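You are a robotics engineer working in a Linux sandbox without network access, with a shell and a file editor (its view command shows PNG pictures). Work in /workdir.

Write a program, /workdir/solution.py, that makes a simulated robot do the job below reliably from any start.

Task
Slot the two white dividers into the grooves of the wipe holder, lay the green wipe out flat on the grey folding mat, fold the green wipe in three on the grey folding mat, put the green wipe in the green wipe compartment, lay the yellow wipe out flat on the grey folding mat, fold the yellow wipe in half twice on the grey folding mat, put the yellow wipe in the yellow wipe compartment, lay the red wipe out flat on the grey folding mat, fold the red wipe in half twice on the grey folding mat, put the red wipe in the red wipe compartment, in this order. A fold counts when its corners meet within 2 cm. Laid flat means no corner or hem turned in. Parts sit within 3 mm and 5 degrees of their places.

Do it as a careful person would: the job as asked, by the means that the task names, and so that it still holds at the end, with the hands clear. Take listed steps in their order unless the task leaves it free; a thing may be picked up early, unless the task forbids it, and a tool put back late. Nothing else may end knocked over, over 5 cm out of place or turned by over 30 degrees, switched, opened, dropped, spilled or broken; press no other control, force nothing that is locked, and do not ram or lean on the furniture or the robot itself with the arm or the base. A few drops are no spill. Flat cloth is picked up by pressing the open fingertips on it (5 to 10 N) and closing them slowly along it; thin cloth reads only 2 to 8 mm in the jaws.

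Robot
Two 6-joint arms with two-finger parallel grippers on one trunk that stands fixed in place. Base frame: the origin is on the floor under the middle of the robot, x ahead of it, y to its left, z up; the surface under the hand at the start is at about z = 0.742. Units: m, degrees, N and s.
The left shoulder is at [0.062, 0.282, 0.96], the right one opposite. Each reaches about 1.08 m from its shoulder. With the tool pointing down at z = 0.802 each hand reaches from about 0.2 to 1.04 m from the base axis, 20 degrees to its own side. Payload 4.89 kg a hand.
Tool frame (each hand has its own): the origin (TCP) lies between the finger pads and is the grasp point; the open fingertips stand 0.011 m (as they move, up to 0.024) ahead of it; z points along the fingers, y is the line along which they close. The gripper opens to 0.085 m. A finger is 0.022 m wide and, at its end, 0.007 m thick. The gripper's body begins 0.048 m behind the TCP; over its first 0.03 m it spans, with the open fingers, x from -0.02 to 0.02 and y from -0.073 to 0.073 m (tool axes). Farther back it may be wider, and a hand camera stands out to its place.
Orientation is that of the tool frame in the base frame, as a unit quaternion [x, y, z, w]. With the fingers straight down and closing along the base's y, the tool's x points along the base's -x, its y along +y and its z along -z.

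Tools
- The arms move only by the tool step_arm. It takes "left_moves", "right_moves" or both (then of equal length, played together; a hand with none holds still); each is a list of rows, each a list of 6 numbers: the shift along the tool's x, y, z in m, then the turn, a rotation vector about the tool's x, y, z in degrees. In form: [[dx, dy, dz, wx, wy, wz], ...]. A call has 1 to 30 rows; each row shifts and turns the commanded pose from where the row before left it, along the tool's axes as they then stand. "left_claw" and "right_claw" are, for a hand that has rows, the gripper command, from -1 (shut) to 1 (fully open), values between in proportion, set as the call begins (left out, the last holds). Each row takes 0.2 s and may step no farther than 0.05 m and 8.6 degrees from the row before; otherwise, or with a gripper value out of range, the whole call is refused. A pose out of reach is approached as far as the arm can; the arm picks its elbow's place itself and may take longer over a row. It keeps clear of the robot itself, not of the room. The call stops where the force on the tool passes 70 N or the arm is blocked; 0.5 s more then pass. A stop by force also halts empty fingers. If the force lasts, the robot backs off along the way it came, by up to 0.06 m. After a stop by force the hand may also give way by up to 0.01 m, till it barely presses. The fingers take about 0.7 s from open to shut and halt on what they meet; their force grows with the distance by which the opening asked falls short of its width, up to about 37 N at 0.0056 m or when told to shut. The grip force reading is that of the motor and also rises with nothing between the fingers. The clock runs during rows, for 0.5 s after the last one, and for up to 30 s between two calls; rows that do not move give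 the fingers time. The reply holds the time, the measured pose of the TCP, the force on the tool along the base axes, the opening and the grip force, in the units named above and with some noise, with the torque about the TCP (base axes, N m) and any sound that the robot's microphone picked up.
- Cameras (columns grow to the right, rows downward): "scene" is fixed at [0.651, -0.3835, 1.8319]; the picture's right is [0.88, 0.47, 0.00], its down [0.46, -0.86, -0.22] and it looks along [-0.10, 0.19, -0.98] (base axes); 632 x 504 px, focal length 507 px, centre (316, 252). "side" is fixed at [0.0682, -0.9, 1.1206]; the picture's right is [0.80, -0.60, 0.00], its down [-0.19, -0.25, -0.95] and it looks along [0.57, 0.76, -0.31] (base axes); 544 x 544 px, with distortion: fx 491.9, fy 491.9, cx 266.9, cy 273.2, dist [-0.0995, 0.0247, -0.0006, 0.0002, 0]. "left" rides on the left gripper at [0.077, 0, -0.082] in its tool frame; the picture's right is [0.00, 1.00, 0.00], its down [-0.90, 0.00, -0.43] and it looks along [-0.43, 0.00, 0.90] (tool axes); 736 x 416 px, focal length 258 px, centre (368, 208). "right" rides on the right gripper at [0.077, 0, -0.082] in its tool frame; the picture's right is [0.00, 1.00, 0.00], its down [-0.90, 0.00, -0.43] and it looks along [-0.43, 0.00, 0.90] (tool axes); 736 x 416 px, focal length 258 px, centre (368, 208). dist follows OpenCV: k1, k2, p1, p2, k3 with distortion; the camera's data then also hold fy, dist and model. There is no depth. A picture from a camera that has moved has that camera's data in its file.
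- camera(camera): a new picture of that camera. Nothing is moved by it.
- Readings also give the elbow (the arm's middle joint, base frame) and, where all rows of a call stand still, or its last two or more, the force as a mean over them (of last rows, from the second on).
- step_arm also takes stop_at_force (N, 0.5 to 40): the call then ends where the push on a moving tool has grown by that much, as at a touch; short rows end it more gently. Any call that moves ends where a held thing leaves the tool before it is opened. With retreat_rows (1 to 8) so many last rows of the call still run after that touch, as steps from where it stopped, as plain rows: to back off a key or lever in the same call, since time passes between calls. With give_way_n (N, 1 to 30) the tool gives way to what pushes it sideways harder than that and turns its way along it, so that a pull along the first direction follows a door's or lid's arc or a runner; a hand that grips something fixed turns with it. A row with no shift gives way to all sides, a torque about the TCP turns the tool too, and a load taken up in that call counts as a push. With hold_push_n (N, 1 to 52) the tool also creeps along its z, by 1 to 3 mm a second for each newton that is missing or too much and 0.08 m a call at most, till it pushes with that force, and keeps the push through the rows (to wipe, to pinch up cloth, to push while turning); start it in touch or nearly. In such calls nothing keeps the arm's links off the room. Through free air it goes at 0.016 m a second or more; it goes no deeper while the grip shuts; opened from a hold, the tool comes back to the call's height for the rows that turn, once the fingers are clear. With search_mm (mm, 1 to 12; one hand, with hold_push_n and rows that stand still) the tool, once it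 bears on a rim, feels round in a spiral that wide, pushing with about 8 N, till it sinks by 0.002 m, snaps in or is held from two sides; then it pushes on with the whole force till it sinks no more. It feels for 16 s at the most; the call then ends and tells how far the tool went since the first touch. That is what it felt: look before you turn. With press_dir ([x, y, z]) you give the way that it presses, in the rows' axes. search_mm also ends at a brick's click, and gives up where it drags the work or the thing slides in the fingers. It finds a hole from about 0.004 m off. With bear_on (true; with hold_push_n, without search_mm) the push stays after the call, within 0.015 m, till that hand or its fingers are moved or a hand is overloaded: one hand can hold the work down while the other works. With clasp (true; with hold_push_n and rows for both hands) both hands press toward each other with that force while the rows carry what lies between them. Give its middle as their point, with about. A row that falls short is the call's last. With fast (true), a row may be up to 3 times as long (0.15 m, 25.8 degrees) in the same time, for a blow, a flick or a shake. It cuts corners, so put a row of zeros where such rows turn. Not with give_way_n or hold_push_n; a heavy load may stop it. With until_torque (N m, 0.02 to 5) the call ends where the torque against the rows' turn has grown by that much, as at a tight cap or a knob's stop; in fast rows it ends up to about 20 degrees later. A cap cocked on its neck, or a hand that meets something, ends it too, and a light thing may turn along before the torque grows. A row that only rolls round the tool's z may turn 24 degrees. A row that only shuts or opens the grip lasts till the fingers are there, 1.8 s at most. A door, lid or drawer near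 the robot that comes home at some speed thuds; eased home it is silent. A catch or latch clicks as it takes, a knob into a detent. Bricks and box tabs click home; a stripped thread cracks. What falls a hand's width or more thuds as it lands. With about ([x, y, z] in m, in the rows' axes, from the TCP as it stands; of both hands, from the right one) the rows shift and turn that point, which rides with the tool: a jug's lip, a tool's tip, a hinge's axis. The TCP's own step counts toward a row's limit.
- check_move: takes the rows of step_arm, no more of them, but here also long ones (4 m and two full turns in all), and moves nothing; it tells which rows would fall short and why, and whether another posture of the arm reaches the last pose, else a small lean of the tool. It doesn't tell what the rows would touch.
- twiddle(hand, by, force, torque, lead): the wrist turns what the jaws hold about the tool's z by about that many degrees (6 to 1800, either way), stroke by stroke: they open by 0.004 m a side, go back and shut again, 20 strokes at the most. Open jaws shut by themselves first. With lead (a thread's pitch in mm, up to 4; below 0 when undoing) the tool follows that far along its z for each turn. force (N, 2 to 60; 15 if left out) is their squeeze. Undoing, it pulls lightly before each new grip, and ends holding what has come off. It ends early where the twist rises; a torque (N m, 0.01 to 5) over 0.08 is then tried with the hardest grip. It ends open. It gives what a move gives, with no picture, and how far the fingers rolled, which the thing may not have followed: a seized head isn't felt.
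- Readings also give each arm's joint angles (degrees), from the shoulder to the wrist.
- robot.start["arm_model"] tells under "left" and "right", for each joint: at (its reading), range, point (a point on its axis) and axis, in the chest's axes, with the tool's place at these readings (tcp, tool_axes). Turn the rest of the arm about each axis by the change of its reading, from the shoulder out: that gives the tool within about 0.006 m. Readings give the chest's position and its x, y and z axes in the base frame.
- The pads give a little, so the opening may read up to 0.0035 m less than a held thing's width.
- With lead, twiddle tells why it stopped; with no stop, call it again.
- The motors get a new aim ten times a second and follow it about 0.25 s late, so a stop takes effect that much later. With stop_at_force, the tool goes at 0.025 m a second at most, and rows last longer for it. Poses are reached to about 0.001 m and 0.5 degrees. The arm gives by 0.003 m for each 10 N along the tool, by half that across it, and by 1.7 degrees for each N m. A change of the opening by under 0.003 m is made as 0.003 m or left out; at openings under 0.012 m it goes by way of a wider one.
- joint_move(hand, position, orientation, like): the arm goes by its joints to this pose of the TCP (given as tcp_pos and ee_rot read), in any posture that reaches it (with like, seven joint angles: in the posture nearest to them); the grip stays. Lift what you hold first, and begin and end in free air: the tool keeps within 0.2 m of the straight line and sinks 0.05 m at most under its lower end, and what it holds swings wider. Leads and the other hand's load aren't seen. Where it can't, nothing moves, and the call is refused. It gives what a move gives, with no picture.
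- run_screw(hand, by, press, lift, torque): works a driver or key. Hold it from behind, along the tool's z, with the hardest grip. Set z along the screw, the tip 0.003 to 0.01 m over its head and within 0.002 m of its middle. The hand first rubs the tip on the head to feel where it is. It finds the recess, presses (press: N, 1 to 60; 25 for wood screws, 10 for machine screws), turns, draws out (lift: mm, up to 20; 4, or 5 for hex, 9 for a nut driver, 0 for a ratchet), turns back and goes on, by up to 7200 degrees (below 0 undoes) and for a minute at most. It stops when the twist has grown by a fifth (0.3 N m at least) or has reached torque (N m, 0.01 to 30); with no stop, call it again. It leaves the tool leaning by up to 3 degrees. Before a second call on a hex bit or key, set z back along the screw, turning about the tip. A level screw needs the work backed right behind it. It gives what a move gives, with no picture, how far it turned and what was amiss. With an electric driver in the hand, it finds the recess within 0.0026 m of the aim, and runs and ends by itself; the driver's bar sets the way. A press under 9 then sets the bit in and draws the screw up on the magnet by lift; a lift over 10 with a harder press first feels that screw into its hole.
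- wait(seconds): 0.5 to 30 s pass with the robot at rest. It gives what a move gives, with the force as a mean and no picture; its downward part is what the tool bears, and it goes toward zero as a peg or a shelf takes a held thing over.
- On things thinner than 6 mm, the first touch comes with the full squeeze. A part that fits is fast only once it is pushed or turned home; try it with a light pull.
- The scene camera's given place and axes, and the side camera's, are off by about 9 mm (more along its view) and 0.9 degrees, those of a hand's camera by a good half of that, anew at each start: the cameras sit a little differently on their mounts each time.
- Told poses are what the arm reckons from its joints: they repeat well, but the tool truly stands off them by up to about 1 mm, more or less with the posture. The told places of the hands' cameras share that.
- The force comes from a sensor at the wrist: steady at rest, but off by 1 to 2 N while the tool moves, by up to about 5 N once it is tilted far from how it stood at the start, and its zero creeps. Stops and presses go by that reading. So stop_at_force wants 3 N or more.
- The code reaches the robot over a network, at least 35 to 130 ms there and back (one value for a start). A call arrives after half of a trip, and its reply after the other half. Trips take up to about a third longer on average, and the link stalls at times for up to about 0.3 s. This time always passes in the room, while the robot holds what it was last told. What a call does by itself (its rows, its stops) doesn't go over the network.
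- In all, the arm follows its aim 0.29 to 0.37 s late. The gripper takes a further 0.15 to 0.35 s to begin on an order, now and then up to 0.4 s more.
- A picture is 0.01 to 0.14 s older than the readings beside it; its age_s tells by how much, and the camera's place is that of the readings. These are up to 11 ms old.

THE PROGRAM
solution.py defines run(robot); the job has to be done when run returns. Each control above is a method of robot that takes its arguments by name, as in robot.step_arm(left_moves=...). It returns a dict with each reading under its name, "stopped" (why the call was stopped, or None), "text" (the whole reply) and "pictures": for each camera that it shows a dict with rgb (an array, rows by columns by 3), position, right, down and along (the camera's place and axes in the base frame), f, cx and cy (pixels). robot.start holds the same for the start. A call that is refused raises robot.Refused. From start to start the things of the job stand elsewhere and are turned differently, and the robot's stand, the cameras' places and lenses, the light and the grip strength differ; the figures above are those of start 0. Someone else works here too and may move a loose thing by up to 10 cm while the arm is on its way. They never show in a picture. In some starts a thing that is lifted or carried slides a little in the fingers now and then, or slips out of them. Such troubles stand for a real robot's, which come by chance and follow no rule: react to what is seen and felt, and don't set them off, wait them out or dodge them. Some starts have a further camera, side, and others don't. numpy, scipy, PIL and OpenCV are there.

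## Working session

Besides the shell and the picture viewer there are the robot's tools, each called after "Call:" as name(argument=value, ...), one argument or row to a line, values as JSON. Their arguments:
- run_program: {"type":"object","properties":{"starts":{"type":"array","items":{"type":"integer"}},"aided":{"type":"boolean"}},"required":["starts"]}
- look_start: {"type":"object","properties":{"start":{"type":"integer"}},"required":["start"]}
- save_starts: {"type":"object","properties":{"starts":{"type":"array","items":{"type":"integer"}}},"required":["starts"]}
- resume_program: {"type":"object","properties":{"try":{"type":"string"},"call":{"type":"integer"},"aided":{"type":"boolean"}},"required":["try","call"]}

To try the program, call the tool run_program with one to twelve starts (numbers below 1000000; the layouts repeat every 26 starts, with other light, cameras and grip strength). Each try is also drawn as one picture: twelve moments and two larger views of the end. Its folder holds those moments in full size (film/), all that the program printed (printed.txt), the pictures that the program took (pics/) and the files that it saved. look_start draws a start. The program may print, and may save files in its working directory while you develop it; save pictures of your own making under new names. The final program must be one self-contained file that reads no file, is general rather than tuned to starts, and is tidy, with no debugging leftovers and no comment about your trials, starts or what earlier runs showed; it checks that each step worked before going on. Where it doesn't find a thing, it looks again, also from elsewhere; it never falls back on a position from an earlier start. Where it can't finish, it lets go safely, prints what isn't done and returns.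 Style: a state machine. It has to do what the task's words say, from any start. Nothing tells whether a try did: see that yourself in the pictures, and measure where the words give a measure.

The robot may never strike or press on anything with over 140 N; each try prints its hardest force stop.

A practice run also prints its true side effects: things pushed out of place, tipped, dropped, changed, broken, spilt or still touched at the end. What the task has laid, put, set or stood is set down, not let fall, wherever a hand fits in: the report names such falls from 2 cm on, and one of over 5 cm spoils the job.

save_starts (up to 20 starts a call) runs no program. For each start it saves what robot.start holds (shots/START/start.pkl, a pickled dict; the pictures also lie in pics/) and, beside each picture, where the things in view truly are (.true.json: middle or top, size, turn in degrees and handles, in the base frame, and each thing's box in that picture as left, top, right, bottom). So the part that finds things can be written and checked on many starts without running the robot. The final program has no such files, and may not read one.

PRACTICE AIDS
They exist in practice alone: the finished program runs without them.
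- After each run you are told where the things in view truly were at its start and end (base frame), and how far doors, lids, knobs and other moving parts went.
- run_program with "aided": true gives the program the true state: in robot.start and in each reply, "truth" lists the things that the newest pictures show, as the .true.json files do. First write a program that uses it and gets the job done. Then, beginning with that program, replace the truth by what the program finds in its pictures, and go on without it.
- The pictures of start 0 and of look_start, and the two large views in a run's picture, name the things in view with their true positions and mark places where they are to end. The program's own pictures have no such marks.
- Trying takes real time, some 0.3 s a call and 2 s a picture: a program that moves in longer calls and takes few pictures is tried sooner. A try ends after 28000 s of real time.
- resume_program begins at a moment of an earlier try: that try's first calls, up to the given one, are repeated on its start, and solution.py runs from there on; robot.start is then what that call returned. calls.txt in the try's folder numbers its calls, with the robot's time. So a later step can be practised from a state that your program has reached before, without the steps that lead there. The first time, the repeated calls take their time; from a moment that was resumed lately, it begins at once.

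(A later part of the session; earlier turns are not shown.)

View /workdir/tmp/m0.png

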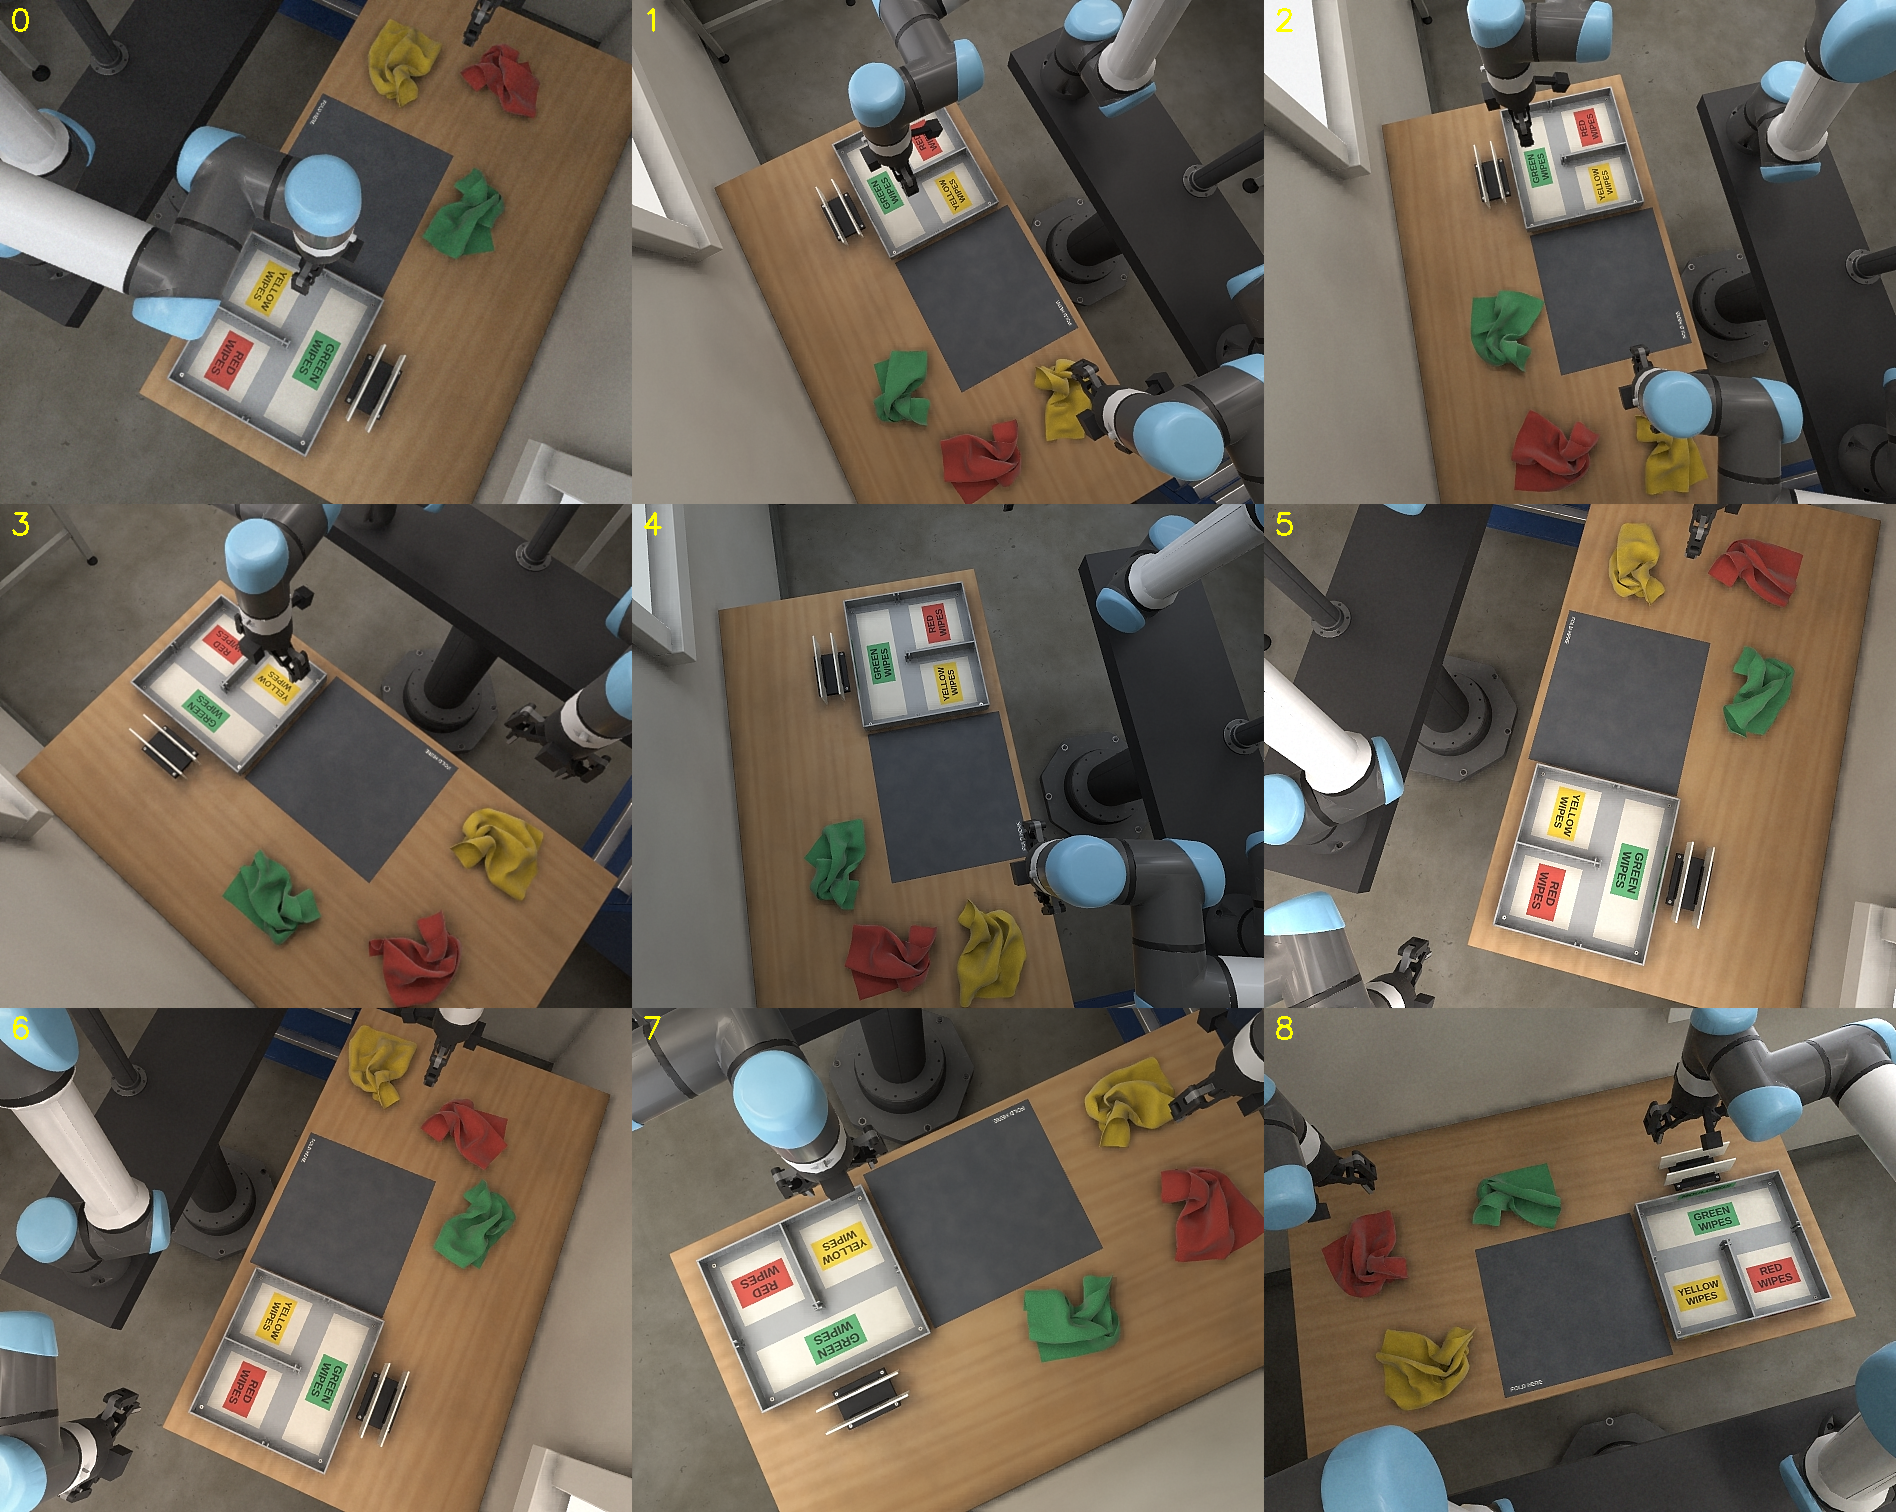

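View /workdir/tmp/m9.png

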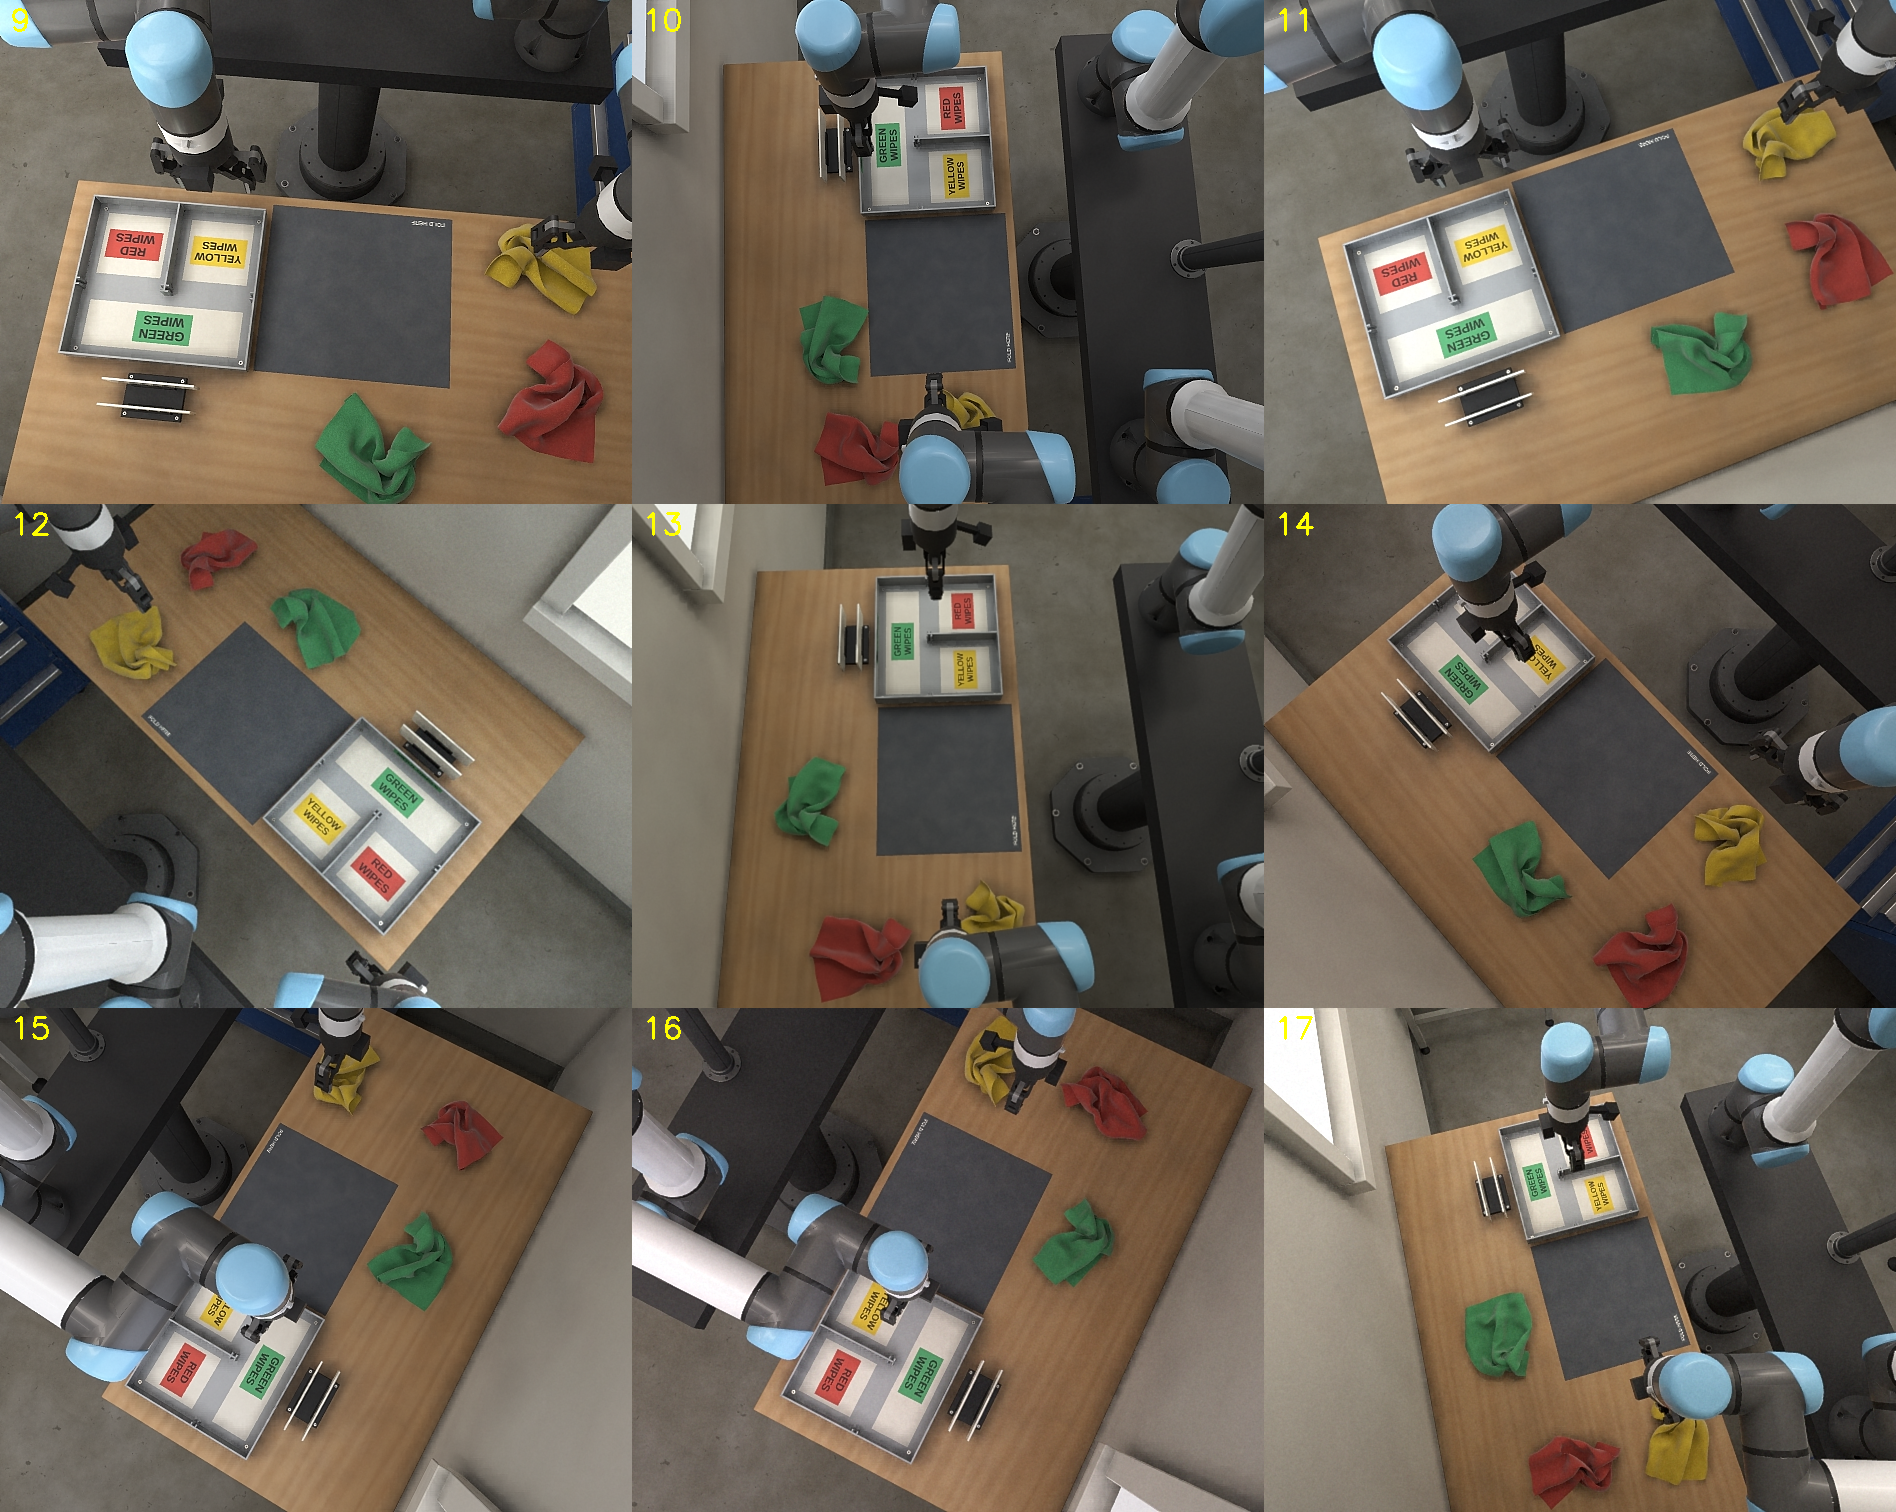

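```bash
cd /workdir; mkdir -p dev; cat > dev/base0.py <<'E'
import time, pickle, os
import numpy as np, cv2
from scipy.spatial.transform import Rotation as Rot

DOWN = np.diag([-1.0, 1.0, -1.0])
def down(yaw=0.0, pitch=0.0, roll=0.0):
    return Rot.from_euler('z', yaw, degrees=True).as_matrix() @ DOWN @ Rot.from_euler('yx', [pitch, roll], degrees=True).as_matrix()

class Rig:
    def __init__(s, robot):
        s.robot = robot; s.last = robot.start; s.cmd = {}; s.sync(); s.n = 0; s.t0=time.time()
    def pose(s, h):
        return np.array(s.last[h + '_tcp_pos']), Rot.from_quat(s.last[h + '_ee_rot']).as_matrix()
    def sync(s):
        for h in ('left', 'right'): s.cmd[h] = s.pose(h)
    def rows(s, a, b, n):
        out = []; p, R = a
        rv = Rot.from_matrix(a[1].T @ b[1]).as_rotvec()
        for k in range(1, n + 1):
            q = a[0] + (b[0] - a[0]) * k / n
            out.append([float(v) for v in list(R.T @ (q - p)) + list(np.degrees(rv / n))])
            R = R @ Rot.from_rotvec(rv / n).as_matrix(); p = q
        return out
    def path(s, paths, step=0.045, claw=None, hold=0, **kw):
        rows = {h: [] for h in paths}; cur = {h: s.cmd[h] for h in paths}
        for i in range(len(next(iter(paths.values())))):
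            tgt = {h: (np.array(paths[h][i][0], float), cur[h][1] if paths[h][i][1] is None else paths[h][i][1]) for h in paths}
            n = max(1, *[int(np.ceil(max(np.linalg.norm(tgt[h][0] - cur[h][0]) / step, np.degrees(Rot.from_matrix(cur[h][1].T @ tgt[h][1]).magnitude()) / 8.4))) for h in paths])
            for h in paths: rows[h] += s.rows(cur[h], tgt[h], n); cur[h] = tgt[h]
        for h in paths: rows[h] += [[0.0] * 6] * hold
        N = len(next(iter(rows.values())))
        for k in range(0, N, 30):
            a = {h + '_moves': rows[h][k:k + 30] for h in paths}
            if claw is not None:
                for h in paths: a[h + '_claw'] = claw[h] if isinstance(claw, dict) else claw
            t=time.time(); t1=s.last['t']
            s.last = s.robot.step_arm(**a, **kw)
            s.log(paths, time.time()-t, s.last['t']-t1)
            if s.last['stopped']:
                for h in paths: s.cmd[h]=s.pose(h)
                return s.last
        for h in paths: s.cmd[h] = s.pose(h) if 'hold_push_n' in kw else cur[h]
        return s.last
    def log(s, hs, dt, ds):
        L=s.last
        print(f"t={L['t']:.1f} real {dt:.1f}/sim {ds:.1f}", *[f"{h[0]} {L[h+'_tcp_pos']} F{L[h+'_force']} o{L[h+'_opening']} g{L[h+'_gripper_force']}" for h in hs], L['stopped'] or '', list(L.get('pictures',{})) or '')
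    def go(s, h, p, R=None, **kw):
        return s.path({h: [(p, R)]}, **kw)
    def go2(s, pl, pr, Rl=None, Rr=None, **kw):
        return s.path({'left': [(pl, Rl)], 'right': [(pr, Rr)]}, **kw)
    def shot(s, cam, tag=''):
        t=time.time()
        r = s.robot.camera(camera=cam); pic = r['pictures'][cam]; s.n += 1
        if 'left_tcp_pos' in r: s.last = r
        s.truth = r.get('truth')
        pickle.dump({'pic': dict(pic), 'truth': s.truth, 'read': {k: v for k, v in r.items() if k not in ('pictures',)}}, open(f'shot{s.n:03d}_{cam}_{tag}.pkl', 'wb'))
        print('shot', s.n, cam, tag, f'{time.time()-t:.1f}s')
        return pic
def thing(truth, name):
    T = truth['things'] if isinstance(truth, dict) and 'things' in truth else truth
    return [t for t in T if t['name'] == name]
E
cat > dev/e1.py <<'E'
def run(robot):
    print(os.getcwd(), os.path.exists('/workdir/dev'))
    print(robot.start.keys()); print(robot.start.get('truth'))
    g = Rig(robot)
    r = g.go('left', [0.45, 0.55, 1.05], down())
    print(r.keys()); print(r['text'])
    g.go('right', [0.60, -0.373, 0.95], down(0,25))
    g.shot('right','a')
    print(g.truth)
    g.go('right', [0.60, -0.373, 0.86], down(0,0))
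    g.shot('right','b')
    g.go('right', [0.76, -0.365, 0.86], down(0,0))
    g.shot('right','c')
    g.go('right', [0.574, -0.373, 0.86], down(90,0))
    g.shot('right','d')
    g.go('right', [0.574, -0.24, 0.83], down(90,0))
    g.shot('right','e')
    g.go('right', [0.574, -0.40, 0.83], down(90,0))
    g.shot('right','f')
    g.go('right', [0.773, -0.40, 0.86], down(90,0))
    g.shot('right','g')
    g.go('right', [0.45, -0.65, 1.05], down())
    g.shot('scene','h')
    print(robot.wait(seconds=1)['text'])
E
cat dev/base0.py dev/e1.py > solution.py
```

```text
(no output)
```

Call:
run_program(
  starts=[0],
  aided=true,
)

```text
start 0: the program ran to its end; ended at 19 s after 18 calls; force stops 0; side effects: none; picture: runs/003_start0/film.png
truly, at the start (base frame, m): white divider middle [0.751, -0.365, 0.78], turned -90.0 degrees; white divider middle [0.795, -0.365, 0.78], turned -90.0 degrees; green wipe middle [0.797, 0.071, 0.754], its own corners [[0.825, 0.111, 0.741], [0.758, 0.168, 0.753], [0.774, -0.025, 0.741], [0.88, 0.017, 0.743]], 29% lying open; grey folding mat top [0.538, -0.005, 0.741], turned -90.0 degrees; green wipe compartment top [0.644, -0.373, 0.744], turned -90.0 degrees; yellow wipe middle [0.503, 0.321, 0.756], its own corners [[0.481, 0.269, 0.741], [0.549, 0.222, 0.754], [0.501, 0.393, 0.744], [0.45, 0.409, 0.741]], 35% lying open; yellow wipe compartment top [0.482, -0.287, 0.744], turned -90.0 degrees; red wipe middle [0.726, 0.407, 0.757], its own corners [[0.687, 0.435, 0.741], [0.633, 0.367, 0.76], [0.809, 0.396, 0.741], [0.765, 0.482, 0.743]], 26% lying open; red wipe compartment top [0.482, -0.459, 0.744], turned -90.0 degrees
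truly, at the end (base frame, m): white divider middle [0.751, -0.365, 0.78], turned -90.0 degrees; white divider middle [0.795, -0.365, 0.78], turned -90.0 degrees; green wipe middle [0.797, 0.071, 0.754], its own corners [[0.825, 0.111, 0.741], [0.758, 0.168, 0.753], [0.774, -0.025, 0.741], [0.88, 0.017, 0.743]], 29% lying open; grey folding mat top [0.538, -0.005, 0.741], turned -90.0 degrees; green wipe compartment top [0.644, -0.373, 0.744], turned -90.0 degrees; yellow wipe middle [0.503, 0.321, 0.756], its own corners [[0.481, 0.269, 0.741], [0.549, 0.222, 0.754], [0.501, 0.393, 0.744], [0.45, 0.409, 0.741]], 35% lying open; yellow wipe compartment top [0.482, -0.287, 0.744], turned -90.0 degrees; red wipe middle [0.726, 0.407, 0.757], its own corners [[0.687, 0.435, 0.741], [0.633, 0.367, 0.76], [0.809, 0.396, 0.741], [0.765, 0.482, 0.743]], 26% lying open; red wipe compartment top [0.482, -0.459, 0.744], turned -90.0 degrees
 folding mat', 'top': [0.538, -0.005, 0.741], 'size': [0.37, 0.34], 'yaw': -90.0}, {'name': 'green wipe compartment', 'top': [0.644, -0.373, 0.744], 'size': [0.34, 0.128], 'yaw': -90.0}, {'name': 'yellow wipe', 'centre': [0.503, 0.321, 0.756], 'corners': [[0.423, 0.423, 0.753], [0.456, 0.262, 0.745], [0.549, 0.222, 0.754], [0.563, 0.42, 0.754]], 'top_z': 0.801, 'own_corners': [[0.481, 0.269, 0.741], [0.549, 0.222, 0.754], [0.501, 0.393, 0.744], [0.45, 0.409, 0.741]], 'lies_open': 0.35}, {'name': 'yellow wipe compartment', 'top': [0.482, -0.287, 0.744], 'size': [0.168, 0.168], 'yaw': -90.0}, {'name': 'red wipe', 'centre': [0.726, 0.407, 0.757], 'corners': [[0.671, 0.46, 0.766], [0.633, 0.367, 0.76], [0.833, 0.349, 0.744], [0.765, 0.482, 0.743]], 'top_z': 0.799, 'own_corners': [[0.687, 0.435, 0.741], [0.633, 0.367, 0.76], [0.809, 0.396, 0.741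], [0.765, 0.482, 0.743]], 'lies_open': 0.26}, {'name': 'red wipe compartment', 'top': [0.482, -0.459, 0.744], 'size': [0.168, 0.168], 'yaw': -90.0}]
t=5.1 real 1.1/sim 1.3 r [0.5997, -0.3731, 0.8595] F[-0.1, 0.5, 1.2] o0.0853 g0.0  
shot 2 right b 1.1s
t=6.7 real 1.8/sim 1.6 r [0.7594, -0.3647, 0.8601] F[-0.1, 1.1, 0.3] o0.0853 g0.0  
shot 3 right c 0.7s
t=9.6 real 2.0/sim 2.9 r [0.5741, -0.3729, 0.8599] F[-0.7, 0.0, 0.9] o0.0853 g0.1  
shot 4 right d 0.9s
t=11.3 real 1.5/sim 1.7 r [0.574, -0.24, 0.8296] F[-0.6, -0.2, 0.6] o0.0853 g0.1  
shot 5 right e 1.0s
t=12.8 real 1.1/sim 1.5 r [0.5742, -0.4002, 0.8301] F[-0.2, 0.4, 0.3] o0.0853 g0.2  
shot 6 right f 0.8s
t=14.6 real 2.5/sim 1.8 r [0.773, -0.3994, 0.8594] F[0.0, 0.2, 0.8] o0.0853 g0.0  
shot 7 right g 0.9s
t=17.5 real 3.4/sim 2.9 r [0.4496, -0.6501, 1.0497] F[0.1, 0.5, 0.1] o0.0853 g0.0  
shot 8 scene h 1.0s
t: 19.1
left_tcp_pos: [0.4502, 0.5501, 1.0501]
left_ee_rot: [0.0, 1.0, 0.0, 0.001]
left_force: [0.3, 0.1, 0.0]
left_mean force: [0.25, -0.06, 0.17]
left_torque: [-0.01, 0.05, 0.0]
left_opening: 0.0853
left_gripper_force: 0.0
left_joint angles: [-37.5, -12.9, 0.0, 115.0, 102.2, 90.0, -37.5]
left_elbow: [-0.0109, 0.3569, 1.3741]
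right_tcp_pos: [0.4499, -0.6502, 1.0497]
right_ee_rot: [0.0, 1.0, -0.001, 0.0]
right_force: [-0.2, 0.6, -0.4]
right_mean force: [-0.27, 0.51, -0.04]
right_torque: [-0.06, -0.01, -0.01]
right_opening: 0.0853
right_gripper_force: 0.0
right_joint angles: [-47.8, -6.7, 0.0, 110.0, 103.4, 90.0, -47.7]
right_elbow: [0.0321, -0.3789, 1.3819]
chest position: [-0.0002, -0.0002, 0.96]
chest axes: [[1.0, 0.0, 0.0], [0.0, 1.0, 0.0], [0.0, 0.0, 1.0]]
```

```bash
cd /workdir; ls -R runs/003_start0; cut -c1-300 runs/003_start0/printed.txt | head -50; cat runs/003_start0/calls.txt | cut -c1-200 | head
```

```text
runs/003_start0:
calls.txt
film
film.png
pics
printed.txt
shot001_right_a.pkl
shot002_right_b.pkl
shot003_right_c.pkl
shot004_right_d.pkl
shot005_right_e.pkl
shot006_right_f.pkl
shot007_right_g.pkl
shot008_scene_h.pkl
solution.py

runs/003_start0/film:
00_0s.png
01_0s.png
02_5s.png
03_5s.png
04_11s.png
05_11s.png
06_18s.png
07_18s.png
08_18s.png
09_18s.png
10_19s.png
11_19s.png

runs/003_start0/pics:
000_left.json
000_left.png
000_right.json
000_right.png
000_scene.json
000_scene.png
000_side.json
000_side.png
003_right.json
003_right.png
006_right.json
006_right.png
008_right.json
008_right.png
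010_right.json
010_right.png
013_right.json
013_right.png
015_right.json
015_right.png
017_right.json
017_right.png
020_scene.json
020_scene.png
/workdir/runs/003_start0 True
dict_keys(['stopped', 'text', 't', 'left_tcp_pos', 'left_ee_rot', 'left_force', 'left_torque', 'left_opening', 'left_gripper_force', 'left_joint angles', 'left_elbow', 'right_tcp_pos', 'right_ee_rot', 'right_force', 'right_torque', 'right_opening', 'right_gripper_force', 'right_joint angles', 'right
[{'name': 'white divider', 'centre': [0.751, -0.365, 0.78], 'size': [0.164, 0.004, 0.056], 'yaw': -90.0, 'tilt': 0, 'foot_top_z': [0.752, 0.808]}, {'name': 'white divider', 'centre': [0.795, -0.365, 0.78], 'size': [0.164, 0.004, 0.056], 'yaw': -90.0, 'tilt': 0, 'foot_top_z': [0.752, 0.808]}, {'name'
t=2.1 real 1.3/sim 2.1 l [0.45, 0.5504, 1.0505] F[0.9, -0.3, -0.2] o0.0853 g0.0  
dict_keys(['stopped', 'text', 't', 'left_tcp_pos', 'left_ee_rot', 'left_force', 'left_torque', 'left_opening', 'left_gripper_force', 'left_joint angles', 'left_elbow', 'right_tcp_pos', 'right_ee_rot', 'right_force', 'right_torque', 'right_opening', 'right_gripper_force', 'right_joint angles', 'right
t: 2.1
left_tcp_pos: [0.45, 0.5504, 1.0505]
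left_ee_rot: [0.0, 1.0, -0.002, 0.003]
left_force: [0.9, -0.3, -0.2]
left_torque: [0.05, 0.12, 0.0]
left_opening: 0.0853
left_gripper_force: 0.0
left_joint angles: [-37.7, -13.0, 0.0, 115.0, 102.2, 89.7, -37.7]
left_elbow: [-0.0111, 0.356, 1.374]
right_tcp_pos: [0.578, -0.2304, 1.0702]
right_ee_rot: [0.0, 1.0, 0.001, 0.001]
right_force: [0.6, 0.4, -0.2]
right_torque: [-0.05, 0.1, 0.0]
right_opening: 0.0853
right_gripper_force: 0.0
right_joint angles: [6.0, 6.6, 0.0, 93.6, 100.4, 89.9, 6.0]
right_elbow: [0.108, -0.408, 1.3821]
left joints allow a turn about the tool's z of: [130.0, -210.0]
chest position: [-0.0003, -0.0002, 0.96]
chest axes: [[1.0, 0.0001, 0.0001], [-0.0001, 1.0, 0.0], [-0.0001, 0.0, 1.0]]
t=3.8 real 1.1/sim 1.7 r [0.6004, -0.3731, 0.9499] F[0.4, 0.8, 0.0] o0.0853 g0.1  
shot 1 right a 0.9s
[{'name': 'white divider', 'centre': [0.751, -0.365, 0.78], 'size': [0.164, 0.004, 0.056], 'yaw': -90.0, 'tilt': 0, 'foot_top_z': [0.752, 0.808]}, {'name': 'white divider', 'centre': [0.795, -0.365, 0.78], 'size': [0.164, 0.004, 0.056], 'yaw': -90.0, 'tilt': 0, 'foot_top_z': [0.752, 0.808]}, {'name'
t=5.1 real 1.1/sim 1.3 r [0.5997, -0.3731, 0.8595] F[-0.1, 0.5, 1.2] o0.0853 g0.0  
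shot 2 right b 1.1s
t=6.7 real 1.8/sim 1.6 r [0.7594, -0.3647, 0.8601] F[-0.1, 1.1, 0.3] o0.0853 g0.0  
shot 3 right c 0.7s
t=9.6 real 2.0/sim 2.9 r [0.5741, -0.3729, 0.8599] F[-0.7, 0.0, 0.9] o0.0853 g0.1  
shot 4 right d 0.9s
t=11.3 real 1.5/sim 1.7 r [0.574, -0.24, 0.8296] F[-0.6, -0.2, 0.6] o0.0853 g0.1  
shot 5 right e 1.0s
t=12.8 real 1.1/sim 1.5 r [0.5742, -0.4002, 0.8301] F[-0.2, 0.4, 0.3] o0.0853 g0.2  
shot 6 right f 0.8s
t=14.6 real 2.5/sim 1.8 r [0.773, -0.3994, 0.8594] F[0.0, 0.2, 0.8] o0.0853 g0.0  
shot 7 right g 0.9s
t=17.5 real 3.4/sim 2.9 r [0.4496, -0.6501, 1.0497] F[0.1, 0.5, 0.1] o0.0853 g0.0  
shot 8 scene h 1.0s
t: 19.1
left_tcp_pos: [0.4502, 0.5501, 1.0501]
left_ee_rot: [0.0, 1.0, 0.0, 0.001]
left_force: [0.3, 0.1, 0.0]
left_mean force: [0.25, -0.06, 0.17]
left_torque: [-0.01, 0.05, 0.0]
left_opening: 0.0853
left_gripper_force: 0.0
1 2.1 s step_arm
2 3.8 s step_arm
3 3.8 s camera
4 5.1 s step_arm
5 5.2 s camera
6 6.7 s step_arm
7 6.7 s camera
8 9.6 s step_arm
9 9.7 s camera
10 11.3 s step_arm
```

```bash
cd /workdir; cat > dev/mont.py <<'E'
import sys,glob,pickle,numpy as np,cv2
from PIL import Image
def montage(ims,cols,out,labels=None,scale=1.0):
    H=max(i.shape[0] for i in ims);W=max(i.shape[1] for i in ims)
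    rows=(len(ims)+cols-1)//cols
    M=np.zeros((rows*H,cols*W,3),np.uint8)
    for k,i in enumerate(ims):
        i=np.ascontiguousarray(i).copy()
        if labels: cv2.putText(i,str(labels[k]),(4,16),0,0.55,(255,255,255),2)
        M[k//cols*H:k//cols*H+i.shape[0],k%cols*W:k%cols*W+i.shape[1]]=i
    if scale!=1: M=cv2.resize(M,None,fx=scale,fy=scale,interpolation=cv2.INTER_AREA if scale<1 else cv2.INTER_CUBIC)
    Image.fromarray(M).save(out)
if __name__=='__main__':
    cols=int(sys.argv[1]);sc=float(sys.argv[2]);fs=sys.argv[3:]
    ims=[pickle.load(open(f,'rb'))['pic']['rgb'] if f.endswith('pkl') else np.array(Image.open(f).convert('RGB')) for f in fs]
    montage(ims,cols,'/workdir/tmp/v.png',[f.split('/')[-1][:-4] for f in fs],sc)
E
python3 dev/mont.py 2 1 runs/003_start0/shot*.pkl
```

```text
(no output)
```

View /workdir/tmp/v.png

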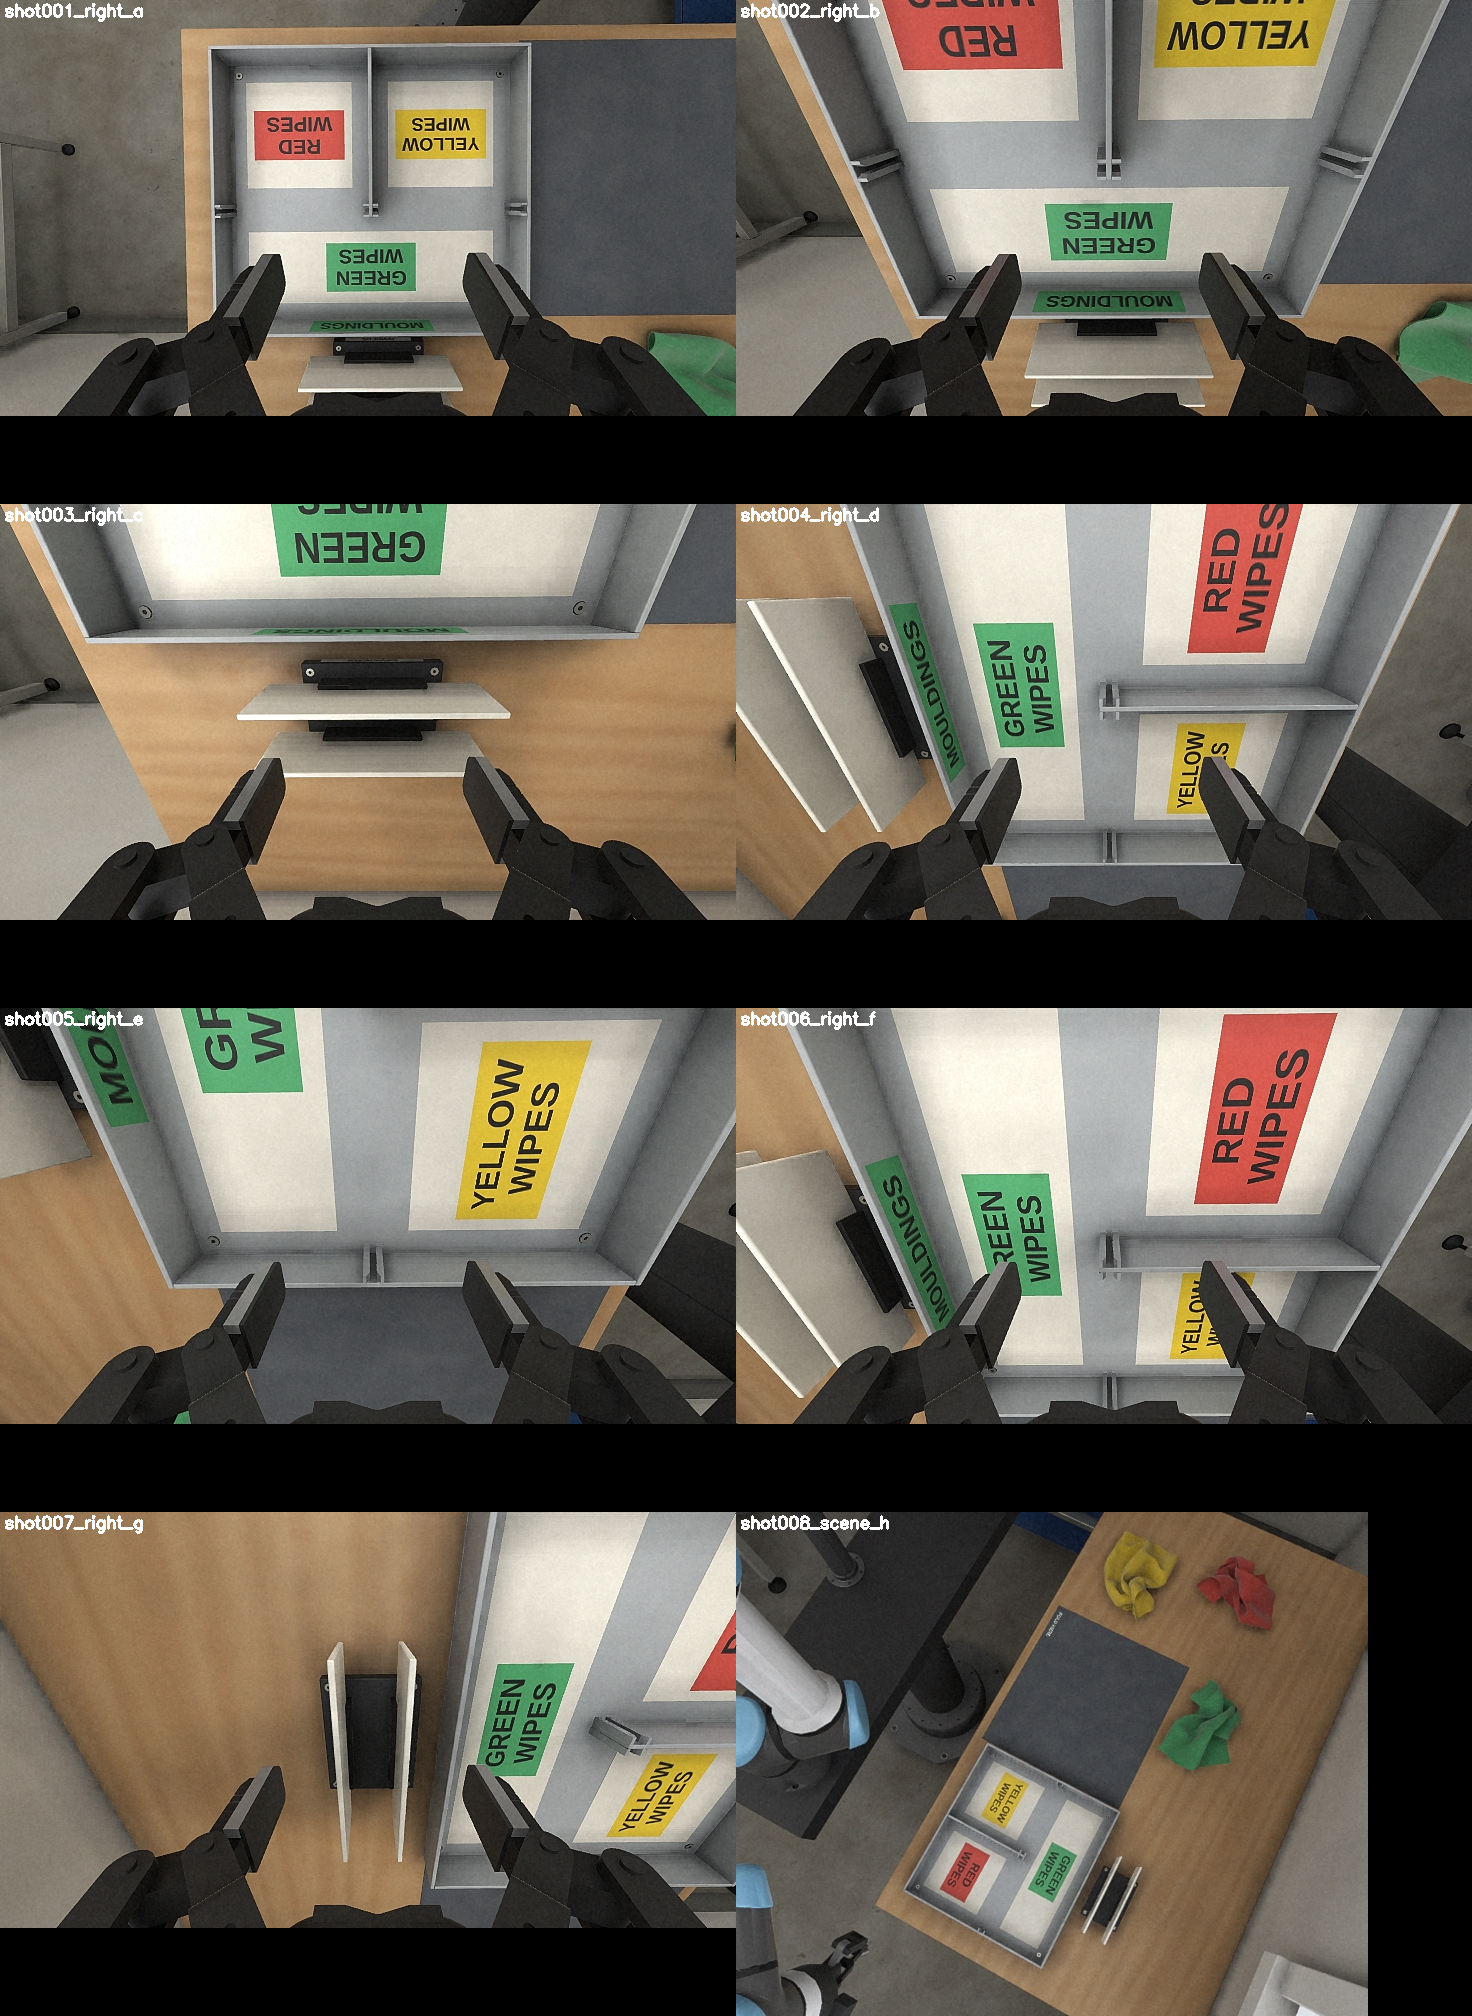

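```bash
cd /workdir; cat > dev/e2.py <<'E'
def claw_for(w): return 2*w/0.085-1
def pinch(g,h,xy,yaw,width=0.04,push=7,zt=0.741):
    g.go(h,[xy[0],xy[1],0.83],down(yaw),claw=claw_for(width))
    g.go(h,[xy[0],xy[1],0.785],down(yaw))
    g.go(h,[xy[0],xy[1],0.745],down(yaw),stop_at_force=5,step=0.01)
    for w in (width*0.66,width*0.33,0):
        g.path({h:[(g.cmd[h][0],None)]},claw=claw_for(w),hold=2,hold_push_n=push)
def show(g,name):
    t=thing(g.truth,name)
    print(t)
def run(robot):
    g = Rig(robot)
    g.go('right', [0.45, -0.55, 1.05], down())
    w=thing(robot.start['truth'],'green wipe')[0]
    c=np.array(w['own_corners'][1]); m=np.array(w['centre'])
    d=(m-c)[:2]; d/=np.linalg.norm(d)
    p=c[:2]+0.02*d
    g.go('left',[m[0],m[1],0.93],down(0,25)); g.shot('left','top')
    pinch(g,'left',p,0)
    g.shot('left','pinched')
    g.go('left',[p[0],p[1],0.85]); g.shot('left','lift'); show(g,'green wipe')
    g.go('left',[p[0],p[1],1.22]); 
    g.go('left',[0.54,-0.1,1.22]);g.shot('side','lift'); show(g,'green wipe')
    g.shot('left','hang')
    g.go('left',[0.54,-0.1,1.12]);g.shot('side','lift'); show(g,'green wipe')
    g.go('left',[0.54,0.2,0.77],step=0.03);g.shot('side','lay'); show(g,'green wipe')
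    g.go('left',[0.54,0.2,0.77],claw=0,hold=3)
    g.go('left',[0.54,0.2,0.87])
    g.go('left',[0.62,0.0,0.97],down(0,25),claw=1); g.shot('left','top');show(g,'green wipe')
    g.go('left',[0.45,0.55,1.05],down()); g.shot('scene','top')
E
cat dev/base0.py dev/e2.py > solution.py
```

```text
(no output)
```

Call:
run_program(
  starts=[0],
  aided=true,
)

```text
start 0: the program ran to its end; ended at 40 s after 26 calls; force stops 0; side effects: none; picture: runs/004_start0/film.png
truly, at the start (base frame, m): white divider middle [0.751, -0.365, 0.78], turned -90.0 degrees; white divider middle [0.795, -0.365, 0.78], turned -90.0 degrees; green wipe middle [0.797, 0.071, 0.754], its own corners [[0.825, 0.111, 0.741], [0.758, 0.168, 0.753], [0.774, -0.025, 0.741], [0.88, 0.017, 0.743]], 29% lying open; grey folding mat top [0.538, -0.005, 0.741], turned -90.0 degrees; green wipe compartment top [0.644, -0.373, 0.744], turned -90.0 degrees; yellow wipe middle [0.503, 0.321, 0.756], its own corners [[0.481, 0.269, 0.741], [0.549, 0.222, 0.754], [0.501, 0.393, 0.744], [0.45, 0.409, 0.741]], 35% lying open; yellow wipe compartment top [0.482, -0.287, 0.744], turned -90.0 degrees; red wipe middle [0.726, 0.407, 0.757], its own corners [[0.687, 0.435, 0.741], [0.633, 0.367, 0.76], [0.809, 0.396, 0.741], [0.765, 0.482, 0.743]], 26% lying open; red wipe compartment top [0.482, -0.459, 0.744], turned -90.0 degrees
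truly, at the end (base frame, m): white divider middle [0.751, -0.365, 0.78], turned -90.0 degrees; white divider middle [0.795, -0.365, 0.78], turned -90.0 degrees; green wipe middle [0.549, 0.038, 0.754], its own corners [[0.535, 0.022, 0.742], [0.552, 0.204, 0.754], [0.544, 0.041, 0.758], [0.573, -0.141, 0.746]], 47% lying open; grey folding mat top [0.538, -0.005, 0.741], turned -90.0 degrees; green wipe compartment top [0.644, -0.373, 0.744], turned -90.0 degrees; yellow wipe middle [0.502, 0.321, 0.756], its own corners [[0.48, 0.269, 0.741], [0.55, 0.224, 0.755], [0.501, 0.393, 0.744], [0.45, 0.409, 0.741]], 35% lying open; yellow wipe compartment top [0.482, -0.287, 0.744], turned -90.0 degrees; red wipe middle [0.726, 0.407, 0.757], its own corners [[0.687, 0.435, 0.741], [0.633, 0.367, 0.76], [0.809, 0.396, 0.741], [0.765, 0.482, 0.743]], 26% lying open; red wipe compartment top [0.482, -0.459, 0.744], turned -90.0 degrees
8] o0.0031 g4.8  
shot 2 left pinched 1.2s
t=21.0 real 4.2/sim 1.8 l [0.7654, 0.1498, 0.8463] F[0.4, -0.6, -0.3] o0.0016 g36.7  
shot 3 left lift 0.9s
[{'name': 'green wipe', 'centre': [0.796, 0.081, 0.762], 'corners': [[0.718, -0.014, 0.751], [0.814, -0.033, 0.741], [0.856, 0.119, 0.752], [0.765, 0.171, 0.741]], 'top_z': 0.844, 'own_corners': [[0.827, 0.118, 0.741], [0.77, 0.15, 0.831], [0.766, -0.015, 0.741], [0.88, 0.017, 0.743]], 'lies_open': 0.3}]
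t=23.5 real 6.3/sim 2.5 l [0.7658, 0.1497, 1.2166] F[0.5, -0.3, -0.5] o0.0016 g37.3  
t=25.8 real 5.4/sim 2.3 l [0.5397, -0.1, 1.2169] F[0.4, 0.0, -0.5] o0.0016 g37.1  
shot 4 side lift 1.4s
[{'name': 'green wipe', 'centre': [0.552, -0.126, 1.036], 'corners': [[0.478, -0.124, 0.993], [0.502, -0.205, 0.953], [0.614, -0.123, 0.92], [0.601, -0.064, 0.939]], 'top_z': 1.212, 'own_corners': [[0.526, -0.106, 0.941], [0.545, -0.1, 1.202], [0.549, -0.114, 0.995], [0.547, -0.192, 0.868]], 'lies_open': 0.17}]
shot 5 left hang 0.8s
t=27.2 real 3.0/sim 1.4 l [0.5402, -0.0998, 1.1167] F[0.1, 0.0, 0.3] o0.0016 g36.4  
shot 6 side lift 1.1s
[{'name': 'green wipe', 'centre': [0.563, -0.108, 0.934], 'corners': [[0.482, -0.105, 0.891], [0.523, -0.168, 0.836], [0.647, -0.093, 0.827], [0.626, -0.05, 0.843]], 'top_z': 1.111, 'own_corners': [[0.532, -0.088, 0.84], [0.545, -0.1, 1.101], [0.555, -0.099, 0.893], [0.573, -0.136, 0.759]], 'lies_open': 0.15}]
t=31.1 real 9.9/sim 3.9 l [0.5401, 0.2002, 0.7677] F[0.4, -1.1, 1.7] o0.0016 g37.2  
shot 7 side lay 1.3s
[{'name': 'green wipe', 'centre': [0.548, 0.039, 0.754], 'corners': [[0.472, -0.049, 0.749], [0.573, -0.141, 0.746], [0.561, 0.199, 0.758], [0.537, 0.2, 0.743]], 'top_z': 0.779, 'own_corners': [[0.535, 0.022, 0.742], [0.545, 0.2, 0.752], [0.543, 0.043, 0.757], [0.573, -0.141, 0.746]], 'lies_open': 0.47}]
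t=33.3 real 4.3/sim 2.2 l [0.54, 0.2001, 0.7681] F[0.5, -0.6, 0.1] o0.0421 g0.2  
t=34.5 real 2.7/sim 1.2 l [0.5398, 0.2003, 0.8674] F[0.4, -0.5, -0.2] o0.0421 g0.0  
t=36.4 real 1.3/sim 1.9 l [0.6199, -0.0, 0.9679] F[0.2, -0.7, 1.2] o0.0853 g0.0  
shot 8 left top 1.0s
[{'name': 'green wipe', 'centre': [0.549, 0.038, 0.754], 'corners': [[0.472, -0.049, 0.749], [0.573, -0.141, 0.746], [0.563, 0.203, 0.749], [0.552, 0.204, 0.754]], 'top_z': 0.779, 'own_corners': [[0.535, 0.022, 0.742], [0.552, 0.204, 0.754], [0.544, 0.041, 0.758], [0.573, -0.141, 0.746]], 'lies_open': 0.47}]
t=39.9 real 2.0/sim 3.5 l [0.4502, 0.5495, 1.0474] F[0.7, -0.3, 0.1] o0.0853 g0.1  
shot 9 scene top 0.7s
```

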